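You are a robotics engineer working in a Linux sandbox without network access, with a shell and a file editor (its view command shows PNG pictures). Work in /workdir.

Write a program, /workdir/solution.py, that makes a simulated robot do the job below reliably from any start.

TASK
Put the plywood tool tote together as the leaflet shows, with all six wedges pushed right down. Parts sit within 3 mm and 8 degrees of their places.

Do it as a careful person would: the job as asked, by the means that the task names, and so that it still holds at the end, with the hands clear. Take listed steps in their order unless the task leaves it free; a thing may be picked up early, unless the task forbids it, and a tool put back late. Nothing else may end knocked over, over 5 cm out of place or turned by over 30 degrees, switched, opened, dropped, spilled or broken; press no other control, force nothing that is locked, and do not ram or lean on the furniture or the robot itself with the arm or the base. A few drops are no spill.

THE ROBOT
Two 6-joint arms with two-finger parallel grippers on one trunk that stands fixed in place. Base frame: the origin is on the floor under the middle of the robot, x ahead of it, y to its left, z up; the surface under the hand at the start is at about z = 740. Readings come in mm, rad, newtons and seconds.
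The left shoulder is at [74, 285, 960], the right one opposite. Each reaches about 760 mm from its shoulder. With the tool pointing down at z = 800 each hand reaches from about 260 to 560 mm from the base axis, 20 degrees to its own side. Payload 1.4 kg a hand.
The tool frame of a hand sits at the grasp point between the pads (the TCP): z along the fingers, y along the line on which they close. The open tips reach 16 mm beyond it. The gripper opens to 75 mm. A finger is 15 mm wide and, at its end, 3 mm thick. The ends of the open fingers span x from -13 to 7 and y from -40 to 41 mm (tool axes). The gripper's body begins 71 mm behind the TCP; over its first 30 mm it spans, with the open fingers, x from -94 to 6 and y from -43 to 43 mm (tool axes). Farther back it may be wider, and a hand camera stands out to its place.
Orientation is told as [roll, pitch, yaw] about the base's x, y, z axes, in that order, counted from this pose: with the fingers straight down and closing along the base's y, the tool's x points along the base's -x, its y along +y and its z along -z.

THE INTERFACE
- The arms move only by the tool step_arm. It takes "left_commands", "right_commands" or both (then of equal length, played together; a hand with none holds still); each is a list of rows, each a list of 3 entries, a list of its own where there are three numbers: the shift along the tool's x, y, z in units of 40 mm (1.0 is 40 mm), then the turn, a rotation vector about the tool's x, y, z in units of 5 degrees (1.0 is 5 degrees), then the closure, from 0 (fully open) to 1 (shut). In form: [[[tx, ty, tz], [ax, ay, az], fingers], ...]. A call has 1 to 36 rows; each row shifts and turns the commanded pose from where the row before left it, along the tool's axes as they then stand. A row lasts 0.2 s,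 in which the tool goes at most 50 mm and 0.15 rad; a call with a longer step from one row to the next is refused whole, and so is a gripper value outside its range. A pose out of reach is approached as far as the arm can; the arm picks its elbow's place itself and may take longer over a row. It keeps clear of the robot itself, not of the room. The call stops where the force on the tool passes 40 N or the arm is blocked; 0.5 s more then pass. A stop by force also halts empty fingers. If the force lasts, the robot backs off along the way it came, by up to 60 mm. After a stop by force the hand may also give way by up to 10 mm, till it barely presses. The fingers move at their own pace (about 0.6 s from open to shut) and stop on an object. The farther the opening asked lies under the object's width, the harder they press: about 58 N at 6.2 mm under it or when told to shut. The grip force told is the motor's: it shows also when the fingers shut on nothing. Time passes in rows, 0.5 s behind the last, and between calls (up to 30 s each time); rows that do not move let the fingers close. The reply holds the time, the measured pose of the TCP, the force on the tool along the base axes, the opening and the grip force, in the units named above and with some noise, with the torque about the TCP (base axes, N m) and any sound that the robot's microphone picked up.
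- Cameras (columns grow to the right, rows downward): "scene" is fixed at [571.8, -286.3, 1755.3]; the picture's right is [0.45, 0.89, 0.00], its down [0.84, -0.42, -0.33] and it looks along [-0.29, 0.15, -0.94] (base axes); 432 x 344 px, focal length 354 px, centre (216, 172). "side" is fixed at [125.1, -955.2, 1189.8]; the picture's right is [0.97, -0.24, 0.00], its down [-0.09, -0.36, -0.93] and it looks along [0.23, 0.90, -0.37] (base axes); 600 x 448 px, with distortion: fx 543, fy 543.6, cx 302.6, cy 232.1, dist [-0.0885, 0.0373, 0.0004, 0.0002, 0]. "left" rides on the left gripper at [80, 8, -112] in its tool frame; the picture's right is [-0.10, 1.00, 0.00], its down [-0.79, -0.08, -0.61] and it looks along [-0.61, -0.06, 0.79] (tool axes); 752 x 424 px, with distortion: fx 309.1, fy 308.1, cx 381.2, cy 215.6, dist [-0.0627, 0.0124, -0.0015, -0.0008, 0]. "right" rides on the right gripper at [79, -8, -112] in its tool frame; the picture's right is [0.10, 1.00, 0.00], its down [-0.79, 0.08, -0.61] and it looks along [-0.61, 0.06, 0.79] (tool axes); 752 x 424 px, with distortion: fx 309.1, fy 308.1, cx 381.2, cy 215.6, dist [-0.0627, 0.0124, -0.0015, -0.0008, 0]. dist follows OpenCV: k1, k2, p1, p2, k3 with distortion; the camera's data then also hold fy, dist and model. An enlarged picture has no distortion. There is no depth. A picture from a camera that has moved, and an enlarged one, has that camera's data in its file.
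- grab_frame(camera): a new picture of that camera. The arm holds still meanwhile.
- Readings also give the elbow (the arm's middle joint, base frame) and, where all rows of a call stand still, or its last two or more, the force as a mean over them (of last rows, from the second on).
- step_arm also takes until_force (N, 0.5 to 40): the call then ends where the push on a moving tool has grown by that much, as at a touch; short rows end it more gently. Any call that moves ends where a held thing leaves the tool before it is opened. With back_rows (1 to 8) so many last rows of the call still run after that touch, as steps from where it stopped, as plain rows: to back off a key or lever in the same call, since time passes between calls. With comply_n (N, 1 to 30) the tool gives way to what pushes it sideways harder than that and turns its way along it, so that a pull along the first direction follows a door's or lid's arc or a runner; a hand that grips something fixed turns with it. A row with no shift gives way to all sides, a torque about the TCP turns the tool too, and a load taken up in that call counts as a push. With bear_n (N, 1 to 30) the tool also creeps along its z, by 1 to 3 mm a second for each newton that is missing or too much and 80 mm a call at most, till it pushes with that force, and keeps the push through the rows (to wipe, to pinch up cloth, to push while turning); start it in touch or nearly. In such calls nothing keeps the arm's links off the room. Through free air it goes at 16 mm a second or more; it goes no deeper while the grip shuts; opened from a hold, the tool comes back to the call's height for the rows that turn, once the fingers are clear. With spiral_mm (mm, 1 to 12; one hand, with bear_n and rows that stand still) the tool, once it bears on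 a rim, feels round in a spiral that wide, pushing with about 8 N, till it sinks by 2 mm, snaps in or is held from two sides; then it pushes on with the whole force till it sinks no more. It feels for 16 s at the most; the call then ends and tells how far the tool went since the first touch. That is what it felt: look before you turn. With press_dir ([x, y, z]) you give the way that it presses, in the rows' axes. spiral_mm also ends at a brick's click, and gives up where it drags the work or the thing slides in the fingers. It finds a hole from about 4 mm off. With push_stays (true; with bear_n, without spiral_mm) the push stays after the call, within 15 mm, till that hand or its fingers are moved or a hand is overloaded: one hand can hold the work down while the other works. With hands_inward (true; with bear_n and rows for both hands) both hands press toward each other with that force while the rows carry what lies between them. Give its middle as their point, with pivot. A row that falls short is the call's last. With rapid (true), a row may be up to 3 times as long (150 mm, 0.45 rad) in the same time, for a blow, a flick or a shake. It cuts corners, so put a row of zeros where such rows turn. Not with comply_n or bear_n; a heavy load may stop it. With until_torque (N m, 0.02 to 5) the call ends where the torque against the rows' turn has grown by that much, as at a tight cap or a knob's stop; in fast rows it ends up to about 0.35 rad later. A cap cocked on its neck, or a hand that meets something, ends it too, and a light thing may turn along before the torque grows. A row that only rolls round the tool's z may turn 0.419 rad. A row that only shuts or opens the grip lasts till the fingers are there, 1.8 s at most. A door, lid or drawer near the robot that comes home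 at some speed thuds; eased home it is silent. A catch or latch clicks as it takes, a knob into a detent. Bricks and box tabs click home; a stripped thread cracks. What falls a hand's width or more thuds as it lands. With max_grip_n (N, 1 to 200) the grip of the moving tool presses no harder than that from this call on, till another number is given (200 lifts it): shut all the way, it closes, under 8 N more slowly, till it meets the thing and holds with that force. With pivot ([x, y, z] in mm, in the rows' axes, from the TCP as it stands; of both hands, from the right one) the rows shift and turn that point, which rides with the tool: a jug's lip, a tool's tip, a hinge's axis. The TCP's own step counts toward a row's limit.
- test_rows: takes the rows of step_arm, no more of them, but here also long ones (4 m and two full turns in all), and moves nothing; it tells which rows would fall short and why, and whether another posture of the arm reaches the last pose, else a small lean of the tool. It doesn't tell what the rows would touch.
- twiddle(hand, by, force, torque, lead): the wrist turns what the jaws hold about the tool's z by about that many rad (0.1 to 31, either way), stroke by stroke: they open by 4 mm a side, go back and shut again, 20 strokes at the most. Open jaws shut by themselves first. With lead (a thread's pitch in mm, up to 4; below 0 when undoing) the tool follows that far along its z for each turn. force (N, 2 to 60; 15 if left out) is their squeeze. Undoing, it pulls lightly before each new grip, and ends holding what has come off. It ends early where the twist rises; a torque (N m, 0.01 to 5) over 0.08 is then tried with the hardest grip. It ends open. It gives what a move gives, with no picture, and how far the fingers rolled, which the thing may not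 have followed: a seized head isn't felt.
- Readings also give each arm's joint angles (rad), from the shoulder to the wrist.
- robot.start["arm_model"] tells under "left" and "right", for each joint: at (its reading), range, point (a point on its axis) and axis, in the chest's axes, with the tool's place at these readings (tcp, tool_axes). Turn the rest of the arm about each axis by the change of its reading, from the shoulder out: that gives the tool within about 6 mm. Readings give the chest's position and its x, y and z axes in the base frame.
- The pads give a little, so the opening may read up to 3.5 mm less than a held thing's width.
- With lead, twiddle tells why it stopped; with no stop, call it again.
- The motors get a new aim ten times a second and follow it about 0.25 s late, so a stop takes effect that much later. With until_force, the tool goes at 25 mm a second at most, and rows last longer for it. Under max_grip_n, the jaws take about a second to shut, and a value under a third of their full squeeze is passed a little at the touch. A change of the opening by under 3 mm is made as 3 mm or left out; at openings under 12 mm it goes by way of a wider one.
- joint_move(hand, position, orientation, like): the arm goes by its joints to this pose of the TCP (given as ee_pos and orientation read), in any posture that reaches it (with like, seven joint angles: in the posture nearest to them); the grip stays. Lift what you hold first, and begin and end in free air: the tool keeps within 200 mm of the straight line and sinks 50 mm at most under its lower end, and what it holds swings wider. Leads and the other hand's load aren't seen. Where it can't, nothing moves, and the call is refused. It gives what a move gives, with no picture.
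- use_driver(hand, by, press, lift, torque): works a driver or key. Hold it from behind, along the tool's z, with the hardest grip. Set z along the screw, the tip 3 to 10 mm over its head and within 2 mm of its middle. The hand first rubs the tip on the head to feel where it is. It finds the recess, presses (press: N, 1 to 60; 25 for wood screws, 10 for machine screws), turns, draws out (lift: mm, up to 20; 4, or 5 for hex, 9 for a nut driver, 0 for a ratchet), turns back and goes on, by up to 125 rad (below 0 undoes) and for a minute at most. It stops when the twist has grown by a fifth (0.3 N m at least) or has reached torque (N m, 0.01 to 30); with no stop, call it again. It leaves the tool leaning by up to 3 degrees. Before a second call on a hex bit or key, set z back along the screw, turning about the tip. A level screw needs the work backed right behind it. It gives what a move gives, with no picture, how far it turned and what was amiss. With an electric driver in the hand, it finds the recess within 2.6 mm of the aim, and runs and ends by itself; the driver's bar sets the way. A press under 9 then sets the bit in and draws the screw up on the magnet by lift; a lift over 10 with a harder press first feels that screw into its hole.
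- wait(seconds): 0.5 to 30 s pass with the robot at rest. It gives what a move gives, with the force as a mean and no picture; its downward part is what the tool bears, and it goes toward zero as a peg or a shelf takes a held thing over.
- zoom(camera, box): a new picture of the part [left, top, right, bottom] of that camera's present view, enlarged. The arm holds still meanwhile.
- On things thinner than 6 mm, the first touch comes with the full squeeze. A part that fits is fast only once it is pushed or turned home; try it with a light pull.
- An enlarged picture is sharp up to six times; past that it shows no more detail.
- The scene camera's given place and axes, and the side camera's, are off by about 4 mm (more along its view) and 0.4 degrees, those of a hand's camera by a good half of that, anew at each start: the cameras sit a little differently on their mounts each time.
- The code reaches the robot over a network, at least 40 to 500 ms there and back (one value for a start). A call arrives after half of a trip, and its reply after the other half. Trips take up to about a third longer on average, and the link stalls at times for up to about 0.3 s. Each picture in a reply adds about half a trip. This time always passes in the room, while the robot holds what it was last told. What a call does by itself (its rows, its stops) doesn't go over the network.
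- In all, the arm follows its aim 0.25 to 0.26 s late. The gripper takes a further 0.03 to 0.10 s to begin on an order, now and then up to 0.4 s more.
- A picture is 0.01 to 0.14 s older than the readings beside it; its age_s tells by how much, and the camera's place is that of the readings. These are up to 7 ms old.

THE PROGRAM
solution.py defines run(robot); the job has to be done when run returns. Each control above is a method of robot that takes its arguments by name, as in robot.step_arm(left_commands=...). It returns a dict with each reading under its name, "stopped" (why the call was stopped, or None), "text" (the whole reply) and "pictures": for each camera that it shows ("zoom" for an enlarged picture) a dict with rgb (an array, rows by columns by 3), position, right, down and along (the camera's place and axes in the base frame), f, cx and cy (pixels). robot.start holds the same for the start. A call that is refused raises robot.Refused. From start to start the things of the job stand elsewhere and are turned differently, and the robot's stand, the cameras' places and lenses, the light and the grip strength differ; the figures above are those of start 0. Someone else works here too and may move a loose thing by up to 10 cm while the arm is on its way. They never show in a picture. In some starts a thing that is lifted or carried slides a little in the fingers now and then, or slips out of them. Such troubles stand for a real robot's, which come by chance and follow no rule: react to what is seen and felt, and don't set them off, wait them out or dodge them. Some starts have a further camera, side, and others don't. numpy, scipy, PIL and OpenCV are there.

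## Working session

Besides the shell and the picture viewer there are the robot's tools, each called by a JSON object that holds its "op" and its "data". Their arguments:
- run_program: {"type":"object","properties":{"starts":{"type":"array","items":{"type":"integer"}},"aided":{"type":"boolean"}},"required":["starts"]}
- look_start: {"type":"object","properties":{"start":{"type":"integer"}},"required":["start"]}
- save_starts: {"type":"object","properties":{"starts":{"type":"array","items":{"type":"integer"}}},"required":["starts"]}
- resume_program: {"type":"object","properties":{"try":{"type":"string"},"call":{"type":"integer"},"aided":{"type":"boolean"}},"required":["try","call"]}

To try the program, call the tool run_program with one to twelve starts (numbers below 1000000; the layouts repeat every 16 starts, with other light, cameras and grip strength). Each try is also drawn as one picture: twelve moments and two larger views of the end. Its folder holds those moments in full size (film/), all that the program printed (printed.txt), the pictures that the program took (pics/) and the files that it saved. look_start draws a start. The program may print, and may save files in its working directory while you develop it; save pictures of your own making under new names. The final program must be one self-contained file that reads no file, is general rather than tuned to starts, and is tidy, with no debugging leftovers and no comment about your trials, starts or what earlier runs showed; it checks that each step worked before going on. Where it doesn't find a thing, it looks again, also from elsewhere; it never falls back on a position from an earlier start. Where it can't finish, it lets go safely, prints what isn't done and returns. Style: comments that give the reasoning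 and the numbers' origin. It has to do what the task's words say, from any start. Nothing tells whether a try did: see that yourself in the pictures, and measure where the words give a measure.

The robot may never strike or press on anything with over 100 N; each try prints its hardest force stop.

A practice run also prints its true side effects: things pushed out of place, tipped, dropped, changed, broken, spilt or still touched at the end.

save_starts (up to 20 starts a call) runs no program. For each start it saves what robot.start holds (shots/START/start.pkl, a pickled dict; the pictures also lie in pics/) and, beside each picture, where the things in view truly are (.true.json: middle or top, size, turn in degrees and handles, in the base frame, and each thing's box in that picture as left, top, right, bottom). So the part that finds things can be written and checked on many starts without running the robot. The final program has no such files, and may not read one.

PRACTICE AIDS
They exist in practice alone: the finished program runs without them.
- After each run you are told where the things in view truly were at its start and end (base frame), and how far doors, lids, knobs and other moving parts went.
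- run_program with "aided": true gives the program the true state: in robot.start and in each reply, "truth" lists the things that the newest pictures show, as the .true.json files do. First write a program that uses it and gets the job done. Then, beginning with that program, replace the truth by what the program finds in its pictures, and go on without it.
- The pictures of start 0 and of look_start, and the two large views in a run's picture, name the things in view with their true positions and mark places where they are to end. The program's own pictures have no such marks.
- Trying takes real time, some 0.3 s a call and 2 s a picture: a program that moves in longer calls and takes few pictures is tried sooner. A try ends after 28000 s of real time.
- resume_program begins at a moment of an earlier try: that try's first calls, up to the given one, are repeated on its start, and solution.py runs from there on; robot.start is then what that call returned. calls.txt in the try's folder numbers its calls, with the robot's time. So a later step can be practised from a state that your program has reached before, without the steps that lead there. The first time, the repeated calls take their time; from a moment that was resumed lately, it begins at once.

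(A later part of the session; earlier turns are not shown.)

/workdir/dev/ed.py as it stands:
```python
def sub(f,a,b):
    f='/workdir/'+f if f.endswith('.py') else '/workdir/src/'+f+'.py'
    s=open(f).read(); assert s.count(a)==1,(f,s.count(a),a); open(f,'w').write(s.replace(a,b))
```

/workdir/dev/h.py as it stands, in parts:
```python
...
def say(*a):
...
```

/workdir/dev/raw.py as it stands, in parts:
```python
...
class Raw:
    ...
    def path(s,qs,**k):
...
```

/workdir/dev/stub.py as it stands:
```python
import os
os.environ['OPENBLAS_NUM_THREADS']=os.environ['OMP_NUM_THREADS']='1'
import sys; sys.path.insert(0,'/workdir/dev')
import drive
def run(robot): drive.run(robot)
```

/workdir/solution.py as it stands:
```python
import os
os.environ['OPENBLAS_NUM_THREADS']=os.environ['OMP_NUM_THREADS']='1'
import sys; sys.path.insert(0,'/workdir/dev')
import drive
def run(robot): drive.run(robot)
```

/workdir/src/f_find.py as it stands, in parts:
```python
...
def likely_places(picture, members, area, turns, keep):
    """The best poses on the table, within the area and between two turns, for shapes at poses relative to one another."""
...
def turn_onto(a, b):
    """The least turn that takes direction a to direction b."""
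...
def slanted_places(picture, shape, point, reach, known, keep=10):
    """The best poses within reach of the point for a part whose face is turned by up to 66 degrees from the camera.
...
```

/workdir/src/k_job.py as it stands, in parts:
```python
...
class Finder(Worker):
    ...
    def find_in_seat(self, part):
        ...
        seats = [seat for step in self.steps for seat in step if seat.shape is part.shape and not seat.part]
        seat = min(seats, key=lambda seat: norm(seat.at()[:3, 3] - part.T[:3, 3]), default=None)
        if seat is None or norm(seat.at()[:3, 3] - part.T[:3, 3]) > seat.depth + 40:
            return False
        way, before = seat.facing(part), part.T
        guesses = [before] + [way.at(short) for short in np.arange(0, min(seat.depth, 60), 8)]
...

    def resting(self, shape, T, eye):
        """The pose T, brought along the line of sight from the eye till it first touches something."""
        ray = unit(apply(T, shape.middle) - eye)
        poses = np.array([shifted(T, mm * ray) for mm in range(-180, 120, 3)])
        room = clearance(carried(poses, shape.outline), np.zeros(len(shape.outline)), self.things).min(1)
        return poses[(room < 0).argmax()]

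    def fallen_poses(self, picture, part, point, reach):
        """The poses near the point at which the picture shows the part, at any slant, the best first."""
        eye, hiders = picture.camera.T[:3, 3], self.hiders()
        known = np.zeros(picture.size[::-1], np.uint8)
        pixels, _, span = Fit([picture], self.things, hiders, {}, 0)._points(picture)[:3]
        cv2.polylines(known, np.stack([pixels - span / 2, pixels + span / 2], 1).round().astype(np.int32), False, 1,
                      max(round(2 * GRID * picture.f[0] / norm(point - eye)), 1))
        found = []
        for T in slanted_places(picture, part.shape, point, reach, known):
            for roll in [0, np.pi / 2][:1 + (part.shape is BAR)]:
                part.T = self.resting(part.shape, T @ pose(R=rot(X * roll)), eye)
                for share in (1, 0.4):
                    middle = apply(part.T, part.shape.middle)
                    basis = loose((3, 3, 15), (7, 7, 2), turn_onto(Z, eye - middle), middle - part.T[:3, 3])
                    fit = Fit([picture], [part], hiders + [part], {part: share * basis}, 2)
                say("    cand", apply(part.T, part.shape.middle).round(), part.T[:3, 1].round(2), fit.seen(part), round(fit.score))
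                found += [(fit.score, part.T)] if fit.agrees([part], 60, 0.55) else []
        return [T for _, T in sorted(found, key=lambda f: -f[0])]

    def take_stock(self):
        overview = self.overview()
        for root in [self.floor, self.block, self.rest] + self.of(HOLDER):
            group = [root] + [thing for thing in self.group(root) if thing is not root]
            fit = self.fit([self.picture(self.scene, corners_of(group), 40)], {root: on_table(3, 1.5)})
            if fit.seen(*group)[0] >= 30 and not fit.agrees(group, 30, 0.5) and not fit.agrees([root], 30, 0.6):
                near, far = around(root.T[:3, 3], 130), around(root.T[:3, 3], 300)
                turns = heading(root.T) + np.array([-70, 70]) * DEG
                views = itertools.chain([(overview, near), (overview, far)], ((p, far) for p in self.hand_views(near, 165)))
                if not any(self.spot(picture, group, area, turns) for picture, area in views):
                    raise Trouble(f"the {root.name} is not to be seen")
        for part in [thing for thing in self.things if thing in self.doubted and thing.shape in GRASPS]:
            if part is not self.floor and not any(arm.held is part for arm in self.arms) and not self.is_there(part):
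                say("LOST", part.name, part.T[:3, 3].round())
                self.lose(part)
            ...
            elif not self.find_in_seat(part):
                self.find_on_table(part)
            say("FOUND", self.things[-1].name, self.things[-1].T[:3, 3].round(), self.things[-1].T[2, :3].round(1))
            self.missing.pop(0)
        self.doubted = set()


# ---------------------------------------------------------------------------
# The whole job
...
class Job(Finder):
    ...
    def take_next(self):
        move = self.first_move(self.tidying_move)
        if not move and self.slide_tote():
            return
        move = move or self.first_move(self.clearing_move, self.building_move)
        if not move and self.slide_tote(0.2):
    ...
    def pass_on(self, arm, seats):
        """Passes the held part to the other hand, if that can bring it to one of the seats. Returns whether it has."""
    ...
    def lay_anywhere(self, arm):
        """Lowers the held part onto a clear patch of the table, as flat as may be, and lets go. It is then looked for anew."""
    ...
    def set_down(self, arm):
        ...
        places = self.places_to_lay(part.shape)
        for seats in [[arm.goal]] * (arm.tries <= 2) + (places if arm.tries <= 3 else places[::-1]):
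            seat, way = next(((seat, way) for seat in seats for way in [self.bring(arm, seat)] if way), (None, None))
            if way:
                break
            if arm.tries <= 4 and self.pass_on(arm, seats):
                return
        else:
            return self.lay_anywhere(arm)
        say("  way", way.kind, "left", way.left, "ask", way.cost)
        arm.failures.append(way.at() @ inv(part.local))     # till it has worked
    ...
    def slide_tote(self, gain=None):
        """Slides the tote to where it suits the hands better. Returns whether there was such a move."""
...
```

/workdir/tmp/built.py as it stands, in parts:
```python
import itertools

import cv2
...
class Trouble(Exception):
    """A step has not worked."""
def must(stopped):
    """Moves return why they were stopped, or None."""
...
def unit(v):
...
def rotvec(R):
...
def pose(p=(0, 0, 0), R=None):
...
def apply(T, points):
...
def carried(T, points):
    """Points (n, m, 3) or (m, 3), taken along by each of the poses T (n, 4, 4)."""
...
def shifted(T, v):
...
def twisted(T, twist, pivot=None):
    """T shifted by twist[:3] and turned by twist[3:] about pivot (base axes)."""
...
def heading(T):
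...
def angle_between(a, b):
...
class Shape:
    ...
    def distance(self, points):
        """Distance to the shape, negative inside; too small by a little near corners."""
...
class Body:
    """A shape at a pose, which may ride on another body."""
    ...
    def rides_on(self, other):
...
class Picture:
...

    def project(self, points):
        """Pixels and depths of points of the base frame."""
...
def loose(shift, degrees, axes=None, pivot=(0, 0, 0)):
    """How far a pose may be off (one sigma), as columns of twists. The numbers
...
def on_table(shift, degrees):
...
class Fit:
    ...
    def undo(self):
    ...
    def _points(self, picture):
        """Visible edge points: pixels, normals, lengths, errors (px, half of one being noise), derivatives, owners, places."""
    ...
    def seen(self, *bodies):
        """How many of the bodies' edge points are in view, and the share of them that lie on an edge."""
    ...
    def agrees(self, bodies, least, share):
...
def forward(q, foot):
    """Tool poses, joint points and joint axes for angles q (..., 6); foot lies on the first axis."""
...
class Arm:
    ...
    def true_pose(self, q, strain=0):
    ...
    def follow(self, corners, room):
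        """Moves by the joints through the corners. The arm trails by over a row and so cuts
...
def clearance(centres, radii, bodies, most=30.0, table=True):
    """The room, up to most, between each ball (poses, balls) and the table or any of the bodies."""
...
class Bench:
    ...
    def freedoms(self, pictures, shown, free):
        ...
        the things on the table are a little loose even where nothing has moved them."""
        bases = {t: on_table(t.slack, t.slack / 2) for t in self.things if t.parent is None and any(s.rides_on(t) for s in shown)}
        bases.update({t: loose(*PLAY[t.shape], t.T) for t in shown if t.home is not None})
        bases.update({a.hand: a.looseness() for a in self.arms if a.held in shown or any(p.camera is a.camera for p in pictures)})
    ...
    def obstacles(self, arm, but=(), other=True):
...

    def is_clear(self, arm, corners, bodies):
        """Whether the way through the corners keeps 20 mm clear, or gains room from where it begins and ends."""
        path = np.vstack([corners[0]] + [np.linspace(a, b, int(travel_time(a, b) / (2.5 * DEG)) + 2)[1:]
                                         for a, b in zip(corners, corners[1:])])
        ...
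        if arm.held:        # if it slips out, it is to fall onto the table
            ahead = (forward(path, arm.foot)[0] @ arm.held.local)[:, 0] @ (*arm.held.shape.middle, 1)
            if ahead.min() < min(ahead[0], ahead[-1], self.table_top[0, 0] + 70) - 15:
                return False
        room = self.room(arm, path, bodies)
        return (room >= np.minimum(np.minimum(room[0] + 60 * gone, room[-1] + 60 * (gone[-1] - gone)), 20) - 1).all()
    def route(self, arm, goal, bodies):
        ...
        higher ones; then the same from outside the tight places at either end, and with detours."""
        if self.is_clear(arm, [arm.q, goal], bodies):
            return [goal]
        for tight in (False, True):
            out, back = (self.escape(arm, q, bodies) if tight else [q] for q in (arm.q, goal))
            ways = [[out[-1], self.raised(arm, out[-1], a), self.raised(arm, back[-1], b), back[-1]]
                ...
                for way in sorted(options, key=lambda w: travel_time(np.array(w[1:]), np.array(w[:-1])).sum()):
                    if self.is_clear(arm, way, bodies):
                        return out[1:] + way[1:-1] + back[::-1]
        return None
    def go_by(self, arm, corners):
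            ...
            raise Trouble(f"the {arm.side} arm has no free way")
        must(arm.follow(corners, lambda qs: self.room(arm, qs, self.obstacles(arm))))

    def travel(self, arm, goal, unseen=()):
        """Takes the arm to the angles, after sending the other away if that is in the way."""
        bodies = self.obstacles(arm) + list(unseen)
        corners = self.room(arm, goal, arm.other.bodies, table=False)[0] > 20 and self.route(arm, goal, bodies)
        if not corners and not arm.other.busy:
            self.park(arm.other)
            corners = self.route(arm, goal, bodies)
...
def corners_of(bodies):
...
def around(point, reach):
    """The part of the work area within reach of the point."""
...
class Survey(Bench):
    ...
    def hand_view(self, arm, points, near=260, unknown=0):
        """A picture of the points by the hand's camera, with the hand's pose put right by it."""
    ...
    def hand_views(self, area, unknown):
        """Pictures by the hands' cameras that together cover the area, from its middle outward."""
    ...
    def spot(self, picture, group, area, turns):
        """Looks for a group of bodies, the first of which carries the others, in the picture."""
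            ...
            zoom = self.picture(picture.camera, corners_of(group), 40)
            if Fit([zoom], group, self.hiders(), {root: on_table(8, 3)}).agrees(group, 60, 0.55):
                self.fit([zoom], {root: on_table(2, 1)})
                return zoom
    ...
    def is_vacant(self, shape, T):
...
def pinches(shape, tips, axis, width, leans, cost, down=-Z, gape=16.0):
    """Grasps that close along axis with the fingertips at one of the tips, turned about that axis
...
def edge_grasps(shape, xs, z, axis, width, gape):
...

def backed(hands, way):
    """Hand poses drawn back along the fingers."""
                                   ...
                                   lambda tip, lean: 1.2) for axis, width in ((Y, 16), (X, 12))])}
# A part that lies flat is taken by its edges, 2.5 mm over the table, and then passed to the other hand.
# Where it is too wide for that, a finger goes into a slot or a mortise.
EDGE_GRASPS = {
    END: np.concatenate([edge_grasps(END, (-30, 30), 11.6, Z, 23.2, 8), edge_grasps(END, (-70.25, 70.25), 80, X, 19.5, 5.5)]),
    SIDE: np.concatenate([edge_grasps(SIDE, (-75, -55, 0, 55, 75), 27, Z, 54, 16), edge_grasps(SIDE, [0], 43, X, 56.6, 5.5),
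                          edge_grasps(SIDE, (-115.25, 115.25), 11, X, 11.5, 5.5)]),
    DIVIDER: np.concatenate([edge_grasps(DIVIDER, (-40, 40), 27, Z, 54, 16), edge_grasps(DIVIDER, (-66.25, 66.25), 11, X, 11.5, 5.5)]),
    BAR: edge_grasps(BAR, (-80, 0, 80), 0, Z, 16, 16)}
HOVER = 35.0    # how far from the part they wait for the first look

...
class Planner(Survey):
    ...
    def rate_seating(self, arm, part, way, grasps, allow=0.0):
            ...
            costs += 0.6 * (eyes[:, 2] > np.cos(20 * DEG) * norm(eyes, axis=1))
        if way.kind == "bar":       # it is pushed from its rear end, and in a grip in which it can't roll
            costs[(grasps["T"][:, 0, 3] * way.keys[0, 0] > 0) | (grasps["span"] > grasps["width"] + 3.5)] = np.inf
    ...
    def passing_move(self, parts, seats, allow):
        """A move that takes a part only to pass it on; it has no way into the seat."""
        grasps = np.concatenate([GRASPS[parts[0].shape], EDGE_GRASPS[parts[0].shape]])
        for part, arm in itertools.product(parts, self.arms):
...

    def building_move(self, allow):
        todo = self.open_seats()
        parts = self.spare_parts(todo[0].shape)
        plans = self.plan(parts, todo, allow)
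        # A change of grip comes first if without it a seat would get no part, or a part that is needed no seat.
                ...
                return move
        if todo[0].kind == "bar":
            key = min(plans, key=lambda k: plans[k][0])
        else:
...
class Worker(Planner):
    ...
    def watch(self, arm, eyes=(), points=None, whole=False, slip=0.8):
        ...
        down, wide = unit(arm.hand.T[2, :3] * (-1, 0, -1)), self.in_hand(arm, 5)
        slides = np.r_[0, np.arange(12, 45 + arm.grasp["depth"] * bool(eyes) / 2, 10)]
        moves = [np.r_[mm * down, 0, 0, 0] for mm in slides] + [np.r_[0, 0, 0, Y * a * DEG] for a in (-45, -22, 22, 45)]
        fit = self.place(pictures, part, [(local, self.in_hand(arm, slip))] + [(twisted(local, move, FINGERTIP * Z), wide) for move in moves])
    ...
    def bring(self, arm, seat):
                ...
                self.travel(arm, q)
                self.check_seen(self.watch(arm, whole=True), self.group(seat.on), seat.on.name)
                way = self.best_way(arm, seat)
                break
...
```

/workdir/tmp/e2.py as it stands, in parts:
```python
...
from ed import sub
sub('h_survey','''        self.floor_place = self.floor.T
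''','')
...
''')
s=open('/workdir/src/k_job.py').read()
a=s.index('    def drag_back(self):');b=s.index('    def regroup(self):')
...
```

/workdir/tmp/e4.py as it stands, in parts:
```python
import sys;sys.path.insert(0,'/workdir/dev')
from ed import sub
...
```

```bash
cd /workdir && cp -r src tmp/src_036b && cat > tmp/e1.py <<'EOF'
import sys; sys.path.insert(0,'/workdir/dev')
from ed import sub
s=open('/workdir/src/k_job.py').read()
a=s.index("    def resting(self"); b=s.index("        for part in [thing for thing in self.things if thing in self.doubted")
new='''    def resting(self, shape, T, eye):
        """The pose T, brought along the line of sight from the eye till it first touches something."""
        ray = unit(apply(T, shape.middle) - eye)
        poses = np.array([shifted(T, mm * ray) for mm in range(-180, 120, 3)])
        room = clearance(carried(poses, shape.outline), np.zeros(len(shape.outline)), self.things).min(1)
        return poses[(room < 0).argmax()]

    def fallen_poses(self, picture, part, point, reach):
        """The poses near the point at which the picture best shows the part, lying at any slant or standing."""
        shape, eye, hiders = part.shape, picture.camera.T[:3, 3], self.hiders()
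        known = np.zeros(picture.size[::-1], np.uint8)
        pixels, _, span = Fit([picture], self.things, hiders, {}, 0)._points(picture)[:3]
        cv2.polylines(known, np.stack([pixels - span / 2, pixels + span / 2], 1).round().astype(np.int32), False, 1,
                      max(round(2 * GRID * picture.f[0] / norm(point - eye)), 1))
        found = []
        for T in slanted_places(picture, shape, point, reach, known):
            for roll in [0, np.pi / 2][:1 + (shape is BAR)]:
                part.T = self.resting(shape, T @ pose(R=rot(X * roll)), eye)
                for share in (1, 0.4):
                    middle = apply(part.T, shape.middle)
                    basis = loose((3, 3, 15), (7, 7, 2), turn_onto(Z, eye - middle), middle - part.T[:3, 3])
                    fit = Fit([picture], [part], hiders + [part], {part: share * basis}, 2)
                found += [(fit.score, part.T)] if fit.agrees([part], 50, 0.55) else []
        upright = pose(-shape.low[2] * Z)
        standing = likely_places(picture, [(shape, upright)], around(point, reach), (0, np.pi), 8)
        standing = [T @ upright for T in standing if self.is_vacant(shape, T @ upright)]
        return [T for _, T in sorted(found, key=lambda f: -f[0])[:3]] + standing[:2]

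    def rate_pose(self, part, pictures):
        """Fits the part to pictures from several sides. Returns the score, or 0 unless two of them bear it out."""
        hiders = self.things + [part]
        for share in (1, 0.3):
            basis = loose(6, 4, None, part.T[:3, :3] @ part.shape.middle)
            fit = Fit(pictures, [part], hiders, {part: share * basis, **{p.camera: loose(0.7, 0.15) for p in pictures}}, 3)
            T = part.T
            shares = [Fit([p], [part], hiders, {part: loose(0.3, 0.1)}, 1).agrees([part], 25, 0.6) for p in pictures]
            fit.undo()
            part.T = T
        say("    cand", apply(T, part.shape.middle).round(), T[:3, 1].round(2), fit.seen(part), shares, round(fit.score))
        return fit.score * (sum(shares) >= 2 and fit.agrees([part], 80, 0.6) and self.is_vacant(part.shape, T))

    def find_fallen(self, part):
        """Looks for a panel or the bar round where it was last known, from above and with each free hand."""
        shape, last = part.shape, part.T
        point = np.r_[apply(last, shape.middle)[:2], TABLE + 40]
        slots = [] if shape is BAR else [seat.at() for seat in self.places_to_lay(shape)[0]]
        pictures = [self.overview().fixed()]
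        for reach in (180, 330):
            guesses = self.fallen_poses(pictures[0], part, point, reach)
            aim = apply(guesses[0], shape.middle) if guesses else point
            for arm in [arm for arm in self.arms if not arm.held]:
                try:
                    pictures.append(self.hand_view(arm, aim + box(-90, 90, -90, 90, 0, 0), 290, 130).fixed())
                    guesses += self.fallen_poses(pictures[-1], part, point, reach)
                except Trouble:
                    pass
            guesses += [T for T in slots if norm(T[:2, 3] - point[:2]) < 70]       # it may have dropped back into its holder
            score, T = max(((self.rate_pose(part, pictures), part.T) for part.T in guesses), key=lambda r: r[0], default=(0, last))
            if score > 0:
                part.T = T @ pose(R=rot(X * np.pi * (shape is BAR and T[2, 2] < 0)))      # the bar is alike either way up
                self.level_out(part)
                self.things.append(part)
                return
        part.T = last
        raise Trouble(f"the {part.name} is not to be seen")

    def level_out(self, part):
        """A part that is found within 5 degrees and 4 mm of lying on the bare table does so."""
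        axis = np.abs(part.T[2, :3]).argmax()
        up, middle = part.T[:3, axis] * np.sign(part.T[2, axis]), apply(part.T, part.shape.middle)
        sunk = middle[2] - TABLE - (part.shape.high - part.shape.middle)[axis]
        if angle_between(up, Z) < 5 * DEG and abs(sunk) < 4:
            part.T = twisted(part.T, np.r_[-sunk * Z, rotvec(turn_onto(up, Z))], middle)

    def find_again(self, root, overview):
        """Puts a thing that stands on the table, with all that it carries, where it now is. Returns whether it was seen."""
        group = [root] + [thing for thing in self.group(root) if thing is not root]
        zoom = self.picture(self.scene, corners_of(group), 60)
        fit = self.fit([zoom], {root: on_table(3, 1.5)})
        if fit.seen(*group)[0] >= 30 and not fit.agrees(group, 30, 0.5) and not fit.agrees([root], 30, 0.6):
            near, far = around(root.T[:3, 3], 130), around(root.T[:3, 3], 300)
            turns = heading(root.T) + np.array([-70, 70]) * DEG
            views = itertools.chain([(overview, near), (overview, far)], ((p, far) for p in self.hand_views(near, 165)))
            zoom = next(filter(None, (self.spot(picture, group, area, turns) for picture, area in views)), None)
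        if zoom and root is self.block:     # its holes repeat, so it fits nearly as well one hole off
            places = [root.T @ pose(X * k * np.diff(BLOCK_HOLES)[0]) for k in (0, -1, 1)]
            root.T = max(((Fit([zoom], [root], self.hiders(), {root: on_table(2, 1)}).score, root.T) for root.T in places),
                         key=lambda r: r[0])[1]
        return bool(zoom)

    def take_stock(self):
        overview = self.overview()
        unseen = [root for root in [self.floor, self.block, self.rest] + self.of(HOLDER) if not self.find_again(root, overview)]
'''
s=s[:a]+new+s[b:]
open('/workdir/src/k_job.py','w').write(s)
sub('k_job','''                self.find_on_table(part)''','''                self.find_fallen(part)''')
sub('k_job','''            self.missing.pop(0)
        self.doubted = set()''','''            self.missing.pop(0)
        self.doubted = set()
        for root in unseen:     # a fallen part may have hidden it
            if not self.find_again(root, self.overview()) and root is self.floor:
                raise Trouble("the floor is not to be seen")''')
sub('k_job','''        seat = min(seats, key=lambda seat: norm(seat.at()[:3, 3] - part.T[:3, 3]), default=None)
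        if seat is None or norm(seat.at()[:3, 3] - part.T[:3, 3]) > seat.depth + 40:
            return False
''','''        gaps = [norm((seat.at()[:3, 3] - part.T[:3, 3]) * (1, 1, 0.5)) - seat.depth for seat in seats]
        if min(gaps, default=np.inf) > 30:
            return False
        seat = seats[np.argmin(gaps)]
''')
sub('c_fit','''    def project(self, points):''','''    def fixed(self):
        """The picture with a camera of its own, which stays where it is when the hand moves on."""
        picture = copy.copy(self)
        picture.camera = Body(self.camera.name, None, self.camera.T)
        return picture

    def project(self, points):''')
sub('a_base','import itertools\n','import copy\nimport itertools\n')
sub('g_bench','''        bases = {t: on_table(t.slack, t.slack / 2) for t in self.things if t.parent is None and any(s.rides_on(t) for s in shown)}
''','''        bases = {t: on_table(1.5, 0.75) if np.abs(t.T[2, :3]).max() > 1 - 1e-9 else loose(1.5, 1.0)       # the latter leans on something
                 for t in self.things if t.parent is None and any(s.rides_on(t) for s in shown)}
''')
sub('h_survey','''            if Fit([zoom], group, self.hiders(), {root: on_table(8, 3)}).agrees(group, 60, 0.55):
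''','''            fit = Fit([zoom], group, self.hiders(), {root: on_table(8, 3)})
            if fit.agrees(group, 60, 0.55) or (not new and fit.agrees([root], 60, 0.65)):       # what it carried may have gone
''')
EOF
python tmp/e1.py; grep -n "slack" src/*.py dev/*.py | grep -v "e_arm" | head; cat dev/lib.py
```

```text
src/b_shapes.py:143:        self.slack = 1.5        # mm by which its place on the table may be off
import glob,os,sys,pickle,time
_ns=globals()
for _f in sorted(glob.glob('/workdir/src/*.py')):
    exec(compile(open(_f).read(),_f,'exec'),_ns)
np.set_printoptions(precision=2,suppress=True,linewidth=200)
from PIL import Image
def cam_T(p):
    U,_,V=np.linalg.svd(np.array([p['right'],p['down'],p['along']]).T)
    return pose(p['position'],U@V)
def read_T(r,side): return pose(r[side+'_ee_pos'],Rotation.from_euler('xyz',r[side+'_orientation']).as_matrix()@TOOL_DOWN)
def overlay(fit,k=0,s=1.0,gamma=.75):
    pic=fit.pictures[k]
    im=cv2.resize((255*(pic.rgb/255.)**gamma).astype(np.uint8),None,fx=s,fy=s,interpolation=cv2.INTER_CUBIC)
    pixels,normal,span,fine,J,owners,points=fit._points(pic)
    if len(pixels):
        pl,st=fit._peaks(pic,pixels,normal,span,3*fine+1)
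        ok=(st*np.exp(-.5*(pl/1.5/fine[:,None])**2)).max(1)>.25
        for p,d,o in zip(pixels,span,ok):
            a=((p-d*.25+.5)*s-.5)*16;b=((p+d*.25+.5)*s-.5)*16
            cv2.line(im,tuple(int(v) for v in a),tuple(int(v) for v in b),(0,255,0) if o else (255,0,255),1,cv2.LINE_AA,4)
    return im
def sheet(ims,out,cols=2):
    h=max(i.shape[0] for i in ims);w=max(i.shape[1] for i in ims);rows=(len(ims)+cols-1)//cols
    M=np.zeros((h*rows,w*cols,3),np.uint8)
    for k,i in enumerate(ims): M[k//cols*h:k//cols*h+i.shape[0],k%cols*w:k%cols*w+i.shape[1]]=i
    Image.fromarray(M).save(out)
def truth_T(t):
    c=np.array(t['centre']);y=t['yaw']*DEG;n=t['name']
    if n=='handle bar': return flat_pose(*c,y)
    if n=='wedge':
        if t['tilt']<10: return flat_pose(c[0],c[1],c[2]-2.5,y)
        return None
    if 'holder' in n: y+=np.pi/2
    return flat_pose(c[0],c[1],t['foot_top_z'][0],y)
SH={'tote floor':FLOOR,'handle bar':BAR,'tote end':END,'tote side':SIDE,'tote divider':DIVIDER,'wedge':WEDGE,'wedge block':BLOCK}
def truth_bodies(s):
    sys.path.insert(0,'/workdir');import json
    T={}
    for f in sorted(glob.glob(f'/workdir/shots/{s%16}/pics/*.true.json')):
        for t in json.load(open(f))['things']: T[(t['name'],tuple(t['centre']))]=t
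    out=[]
    for t in T.values():
        if t['name'] in SH and truth_T(t) is not None:
            b=Body(t['name'],SH[t['name']],truth_T(t));out.append(b)
            if t['name']=='tote side': out.append(Body('holder',HOLDER,shifted(b.T,-9*Z)))
            if t['name']=='handle bar': out.append(Body('rest',REST,shifted(b.T,-27*Z)))
    return out
```

```bash
cd /workdir && cat > tmp/e2.py <<'EOF'
import sys; sys.path.insert(0,'/workdir/dev')
from ed import sub
sub('b_shapes','''        self.slack = 1.5        # mm by which its place on the table may be off
''','')
# 2. face grasps
sub('i_plan','''def backed(hands, way):''','''def face_grasps(shape):
    """Pinches of a panel's two faces from any side, 10 to 40 mm in from its edge."""
    grid = np.array([(x, 0, z) for x in np.arange(-100, 101, 20) for z in np.arange(13, 150, 28)], float)
    grasps = pinches(shape, grid[shape.distance(grid) < -4], Y, 9, range(0, 360, 30), lambda tip, lean: 0.5 + norm(tip - shape.middle) / 50)
    return grasps[(grasps["depth"] > 15) & (grasps["depth"] < 45)]


def backed(hands, way):''')
sub('i_plan','''# A part that lies flat is taken by its edges, 2.5 mm over the table, and then passed to the other hand.
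# Where it is too wide for that, a finger goes into a slot or a mortise.
EDGE_GRASPS = {
    END: np.concatenate([edge_grasps(END, (-30, 30), 11.6, Z, 23.2, 8), edge_grasps(END, (-70.25, 70.25), 80, X, 19.5, 5.5)]),
    SIDE: np.concatenate([edge_grasps(SIDE, (-75, -55, 0, 55, 75), 27, Z, 54, 16), edge_grasps(SIDE, [0], 43, X, 56.6, 5.5),
                          edge_grasps(SIDE, (-115.25, 115.25), 11, X, 11.5, 5.5)]),
    DIVIDER: np.concatenate([edge_grasps(DIVIDER, (-40, 40), 27, Z, 54, 16), edge_grasps(DIVIDER, (-66.25, 66.25), 11, X, 11.5, 5.5)]),
    BAR: edge_grasps(BAR, (-80, 0, 80), 0, Z, 16, 16)}
''','''# A fallen part is taken wherever it can be, and then passed to the other hand. If it lies flat that is by its
# edges, 2.5 mm over the table; where it is too wide for that, a finger goes into a slot or a mortise.
SPARE_GRASPS = {
    END: np.concatenate([face_grasps(END), edge_grasps(END, (-30, 30), 11.6, Z, 23.2, 8),
                         edge_grasps(END, (-70.25, 70.25), 80, X, 19.5, 5.5)]),
    SIDE: np.concatenate([face_grasps(SIDE), edge_grasps(SIDE, (-75, -55, 0, 55, 75), 27, Z, 54, 16),
                          edge_grasps(SIDE, [0], 43, X, 56.6, 5.5), edge_grasps(SIDE, (-115.25, 115.25), 11, X, 11.5, 5.5)]),
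    DIVIDER: np.concatenate([face_grasps(DIVIDER), edge_grasps(DIVIDER, (-40, 40), 27, Z, 54, 16),
                             edge_grasps(DIVIDER, (-66.25, 66.25), 11, X, 11.5, 5.5)]),
    BAR: np.concatenate([edge_grasps(BAR, (-80, 0, 80), 0, Z, 16, 16),
                         pinches(BAR, [(x, 0, -4) for x in (-80, 0, 80)], Y, 20, range(-50, 51, 10), lambda tip, lean: abs(lean) / 60)])}
''')
sub('i_plan','EDGE_GRASPS[parts[0].shape]','SPARE_GRASPS[parts[0].shape]')
# 3
sub('i_plan','''    def building_move(self, allow):
        todo = self.open_seats()
        parts = self.spare_parts(todo[0].shape)
''','''    def fallen_panels(self):
        return [thing for thing in self.things if thing.shape in HOLDER_SLOTS and thing.parent is None]

    def building_move(self, allow):
        todo = self.open_seats()
        parts = self.spare_parts(todo[0].shape)
        parts = [part for part in parts if part in self.fallen_panels()] or parts       # it may lie on the tote or on other parts
''')
sub('i_plan','''        if todo[0].kind == "bar":
            key = min''','''        if len(parts) < len(todo):
            key = min''')
sub('k_job','''        if not move and self.slide_tote():
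            return
''','''        if not move and not self.fallen_panels() and self.slide_tote():
            return
''')
# 4
sub('g_bench','''    def is_clear(self, arm, corners, bodies):
        """Whether the way through the corners keeps 20 mm clear, or gains room from where it begins and ends."""
''','''    def room_below(self, arm, q, bodies, share=1.0):
        """The room round the held part at each of the angles q, were it to slide by that share of the grip's depth."""
        points = carried(arm.true_pose(q) @ arm.held.local, arm.held.shape.outline[::2])
        points = np.hstack([points - k * share * min(arm.grasp["depth"], 85) * Z for k in (0.5, 1)])
        return clearance(points, np.zeros(points.shape[1]), bodies).min(1)

    def is_clear(self, arm, corners, bodies, sag=0.0):
        """Whether the way through the corners keeps 20 mm clear, or gains room from where it begins and ends. Except
        while it is lifted or lowered there, a held part also has to stay clear if it slides by the share sag."""
''')
sub('g_bench','''            ahead = (forward(path, arm.foot)[0] @ arm.held.local)[:, 0] @ (*arm.held.shape.middle, 1)
            if ahead.min() < min(ahead[0], ahead[-1], self.table_top[0, 0] + 70) - 15:
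                return False
''','''            places = (forward(path, arm.foot)[0] @ arm.held.local)[:, :2] @ (*arm.held.shape.middle, 1)
            if places[:, 0].min() < min(places[0, 0], places[-1, 0], self.table_top[0, 0] + 70) - 15:
                return False
            between = np.minimum(norm(places - places[0], axis=1), norm(places - places[-1], axis=1)) > 25
            if sag and between.any() and self.room_below(arm, path[between], bodies, sag).min() < 3:
                return False
''')
sub('g_bench','''        if self.is_clear(arm, [arm.q, goal], bodies):
            return [goal]
        for tight in (False, True):
''','''        for sag, tight in [(1, False), (0.5, False)] * bool(arm.held) + [(0, False), (0, True)]:
            if self.is_clear(arm, [arm.q, goal], bodies, sag):
                return [goal]
''')
sub('g_bench','''                    if self.is_clear(arm, way, bodies):
                        return out''','''                    if self.is_clear(arm, way, bodies, sag):
                        say("      route sag", sag, tight)
                        return out''')
sub('g_bench','''        must(arm.follow(corners, lambda qs: self.room(arm, qs, self.obstacles(arm))))
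''','''        bodies = self.obstacles(arm)
        must(arm.follow(corners, lambda qs: np.minimum(
            self.room(arm, qs, bodies), 15 + self.room_below(arm, qs, bodies).clip(0) if arm.held else np.inf)))
''')
# 5
sub('j_work','''        slides = np.r_[0, np.arange(12, 45 + arm.grasp["depth"] * bool(eyes) / 2, 10)]
''','''        slides = np.r_[0, np.arange(12, max(arm.grasp["depth"], 45), 10)]
''')
sub('j_work','''                self.check_seen(self.watch(arm, whole=True), self.group(seat.on), seat.on.name)
''','''                fit = self.watch(arm, whole=True)
                self.check_seen(fit, self.group(seat.on), seat.on.name)
                if arm.held.shape is not WEDGE and not fit.agrees([arm.held], 25, 0.66):
                    self.examine(arm)
''')
sub('i_plan','''        if way.kind == "bar":       # it is pushed''','''        if way.kind == "end":       # held by its very top, it would tip under the push
            costs[grasps["T"][:, 2] @ (0, 0, FINGERTIP, 1) > 112] = np.inf
        if way.kind == "bar":       # it is pushed''')
sub('k_job','''        for seats in [[arm.goal]] * (arm.tries <= 2) + (places if arm.tries <= 3 else places[::-1]):
            seat, way = next(((seat, way) for seat in seats for way in [self.bring(arm, seat)] if way), (None, None))
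            if way:
                break
            if arm.tries <= 4 and self.pass_on(arm, seats):
                return
        else:
            return self.lay_anywhere(arm)
''','''        options = [[arm.goal]] * (arm.tries <= 2) + (places if arm.tries <= 3 else places[::-1])
        seat, way = next(((seat, way) for seat in itertools.chain(*options) for way in [self.bring(arm, seat)] if way), (None, None))
        if not way:
            if arm.tries > 4 or not any(self.pass_on(arm, seats) for seats in options):
                self.lay_anywhere(arm)
            return
''')
EOF
python tmp/e2.py; cd dev; time python -c "
from h import *
for k,v in SPARE_GRASPS.items(): print(len(v), len(GRASPS[k]))
print([len(face_grasps(s)) for s in (END,SIDE,DIVIDER)])
"; grep -n EDGE_GRASPS *.py; cat t46.py
```

```text
244 52
442 160
290 46
168 504
[132, 146, 138]
from t10 import *
rng=np.random.default_rng(int(sys.argv[1]))
for s in [int(a) for a in sys.argv[2:]]:
  for step,shape in ((0,END),(2,SIDE),(3,DIVIDER),(4,BAR)):
    b=surveyed(s);b.steps=b.seats()
    for w,x in zip(b.of(WEDGE),BLOCK_HOLES): w.parent=b.block;w.local=pose((x,0,28))
    for st in b.steps[:step]:
        for seat in st:
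            p=b.spare_parts(seat.shape)[0];p.parent=b.floor;p.local=seat.local;p.home=seat.local;seat.part=p
    if shape is not BAR:
        seat=b.steps[step][0];p=b.spare_parts(shape)[0];p.parent=b.floor;p.local=seat.local;p.home=seat.local;seat.part=p
    p=b.spare_parts(shape)[0];b.things.remove(p)
    while 1:
        R,hh=LIES[shape][1];T=pose((rng.uniform(b.table_top[0,0],600),b.floor.T[1,3]+rng.uniform(-330,330),TABLE+hh),rot(Z*rng.uniform(0,6.3))@R)
        if clearance(apply(shifted(T,5*Z),shape.outline)[None],np.zeros(len(shape.outline)),b.things,table=False).min()>2 and apply(T,shape.middle)[0]>b.table_top[0,0]-20: break
    p.parent=None;p.T=T;b.things.append(p);t0=time.time()
    try:
        part,seat,c,arm,g,way=b.building_move(0) or b.building_move(.6);r=desc(seat,c,arm,g,way)
    except TypeError as e: r='NONE'
    print(s,p.name,apply(T,shape.middle)[:2].round(),round(heading(T)/DEG),r,round(time.time()-t0),flush=True)
real	0m1.137s
user	0m1.599s
sys	0m0.338s
```

```bash
cd /workdir && ls runs/036_start56/ck_* runs/034_start31/ck_* runs/034_start17/ck_4* | tr '\n' ' '; cp dev/stub.py solution.py; cat > dev/cfg.py <<'EOF'
OV='keep'
TROUBLES=5
STEPS=9
RESUME='/workdir/runs/036_start56/ck_163.pkl'
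EOF
```

```text
runs/034_start17/ck_410.pkl runs/034_start17/ck_420.pkl runs/034_start17/ck_455.pkl runs/034_start17/ck_466.pkl runs/034_start17/ck_470.pkl runs/034_start17/ck_49.pkl runs/034_start17/ck_495.pkl runs/034_start31/ck_111.pkl runs/034_start31/ck_121.pkl runs/034_start31/ck_151.pkl runs/034_start31/ck_165.pkl runs/034_start31/ck_166.pkl runs/034_start31/ck_168.pkl runs/034_start31/ck_19.pkl runs/034_start31/ck_204.pkl runs/034_start31/ck_31.pkl runs/034_start31/ck_52.pkl runs/034_start31/ck_62.pkl runs/034_start31/ck_74.pkl runs/034_start31/ck_84.pkl runs/036_start56/ck_110.pkl runs/036_start56/ck_143.pkl runs/036_start56/ck_156.pkl runs/036_start56/ck_163.pkl runs/036_start56/ck_19.pkl runs/036_start56/ck_207.pkl runs/036_start56/ck_251.pkl runs/036_start56/ck_262.pkl runs/036_start56/ck_282.pkl runs/036_start56/ck_31.pkl runs/036_start56/ck_318.pkl runs/036_start56/ck_353.pkl runs/036_start56/ck_43.pkl runs/036_start56/ck_51.pkl runs/036_start56/ck_61.pkl runs/036_start56/ck_77.pkl runs/036_start56/ck_99.pkl 
```

{"op": "resume_program", "data": {"try": "036_start56", "call": 163}}

```text
start 56: the program ran to its end; ended at 598 s after 192 calls; force stops 0; side effects: none; picture: runs/037_start56/film.png
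truly, at the start (base frame, mm): tote floor middle [520.0, -188.0, 758.0], turned 77.0 degrees; handle bar middle [651.0, -170.0, 767.0], turned -90.0 degrees; tote end middle [554.0, 271.0, 824.0], turned -9.0 degrees; tote side middle [545.0, 217.0, 776.0], turned -9.0 degrees; tote divider middle [537.0, 162.0, 776.0], turned -9.0 degrees; tote end middle [509.0, -530.0, 824.0], turned -2.0 degrees; tote side middle [511.0, -475.0, 776.0], turned -2.0 degrees; tote divider middle [513.0, -420.0, 776.0], turned -2.0 degrees; wedge middle [426.0, 56.0, 746.0], turned 80.0 degrees; wedge middle [392.0, -44.0, 770.0], turned -92.0 degrees; wedge middle [391.0, -90.0, 770.0], turned -92.0 degrees; wedge middle [389.0, -136.0, 770.0], turned -92.0 degrees; wedge middle [388.0, -182.0, 770.0], turned -92.0 degrees; wedge middle [387.0, -228.0, 770.0], turned -92.0 degrees; wedge block middle [390.0, -113.0, 754.0], turned -92.0 degrees; right panel holder middle [511.0, -475.0, 752.0], turned -92.0 degrees
truly, at the end (base frame, mm): tote floor middle [523.0, -79.0, 758.0], turned 90.0 degrees; handle bar middle [643.0, -96.0, 767.0], turned -97.0 degrees; tote end middle [523.0, 27.0, 815.0], turned 0.0 degrees; tote side middle [545.0, 217.0, 776.0], turned -9.0 degrees; tote divider middle [537.0, 162.0, 776.0], turned -9.0 degrees; tote end middle [510.0, -340.0, 824.0], turned -173.0 degrees; tote side middle [507.0, -284.0, 776.0], turned 8.0 degrees; tote divider middle [499.0, -230.0, 776.0], turned 7.0 degrees; wedge middle [390.0, 38.0, 770.0], turned 87.0 degrees; wedge middle [387.0, -8.0, 770.0], turned -93.0 degrees; wedge middle [384.0, -53.0, 770.0], turned -93.0 degrees; wedge middle [382.0, -99.0, 770.0], turned -93.0 degrees; wedge middle [380.0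, -145.0, 770.0], turned -93.0 degrees; wedge middle [377.0, -190.0, 770.0], turned -93.0 degrees; right panel holder middle [507.0, -284.0, 752.0], turned -82.0 degrees; wedge block middle [383.0, -75.0, 754.0], turned -93.0 degrees
Hitch: the right hand hasn't got to its aim.
Hitch: the hand has met something.
drive.Enough: steps used
```

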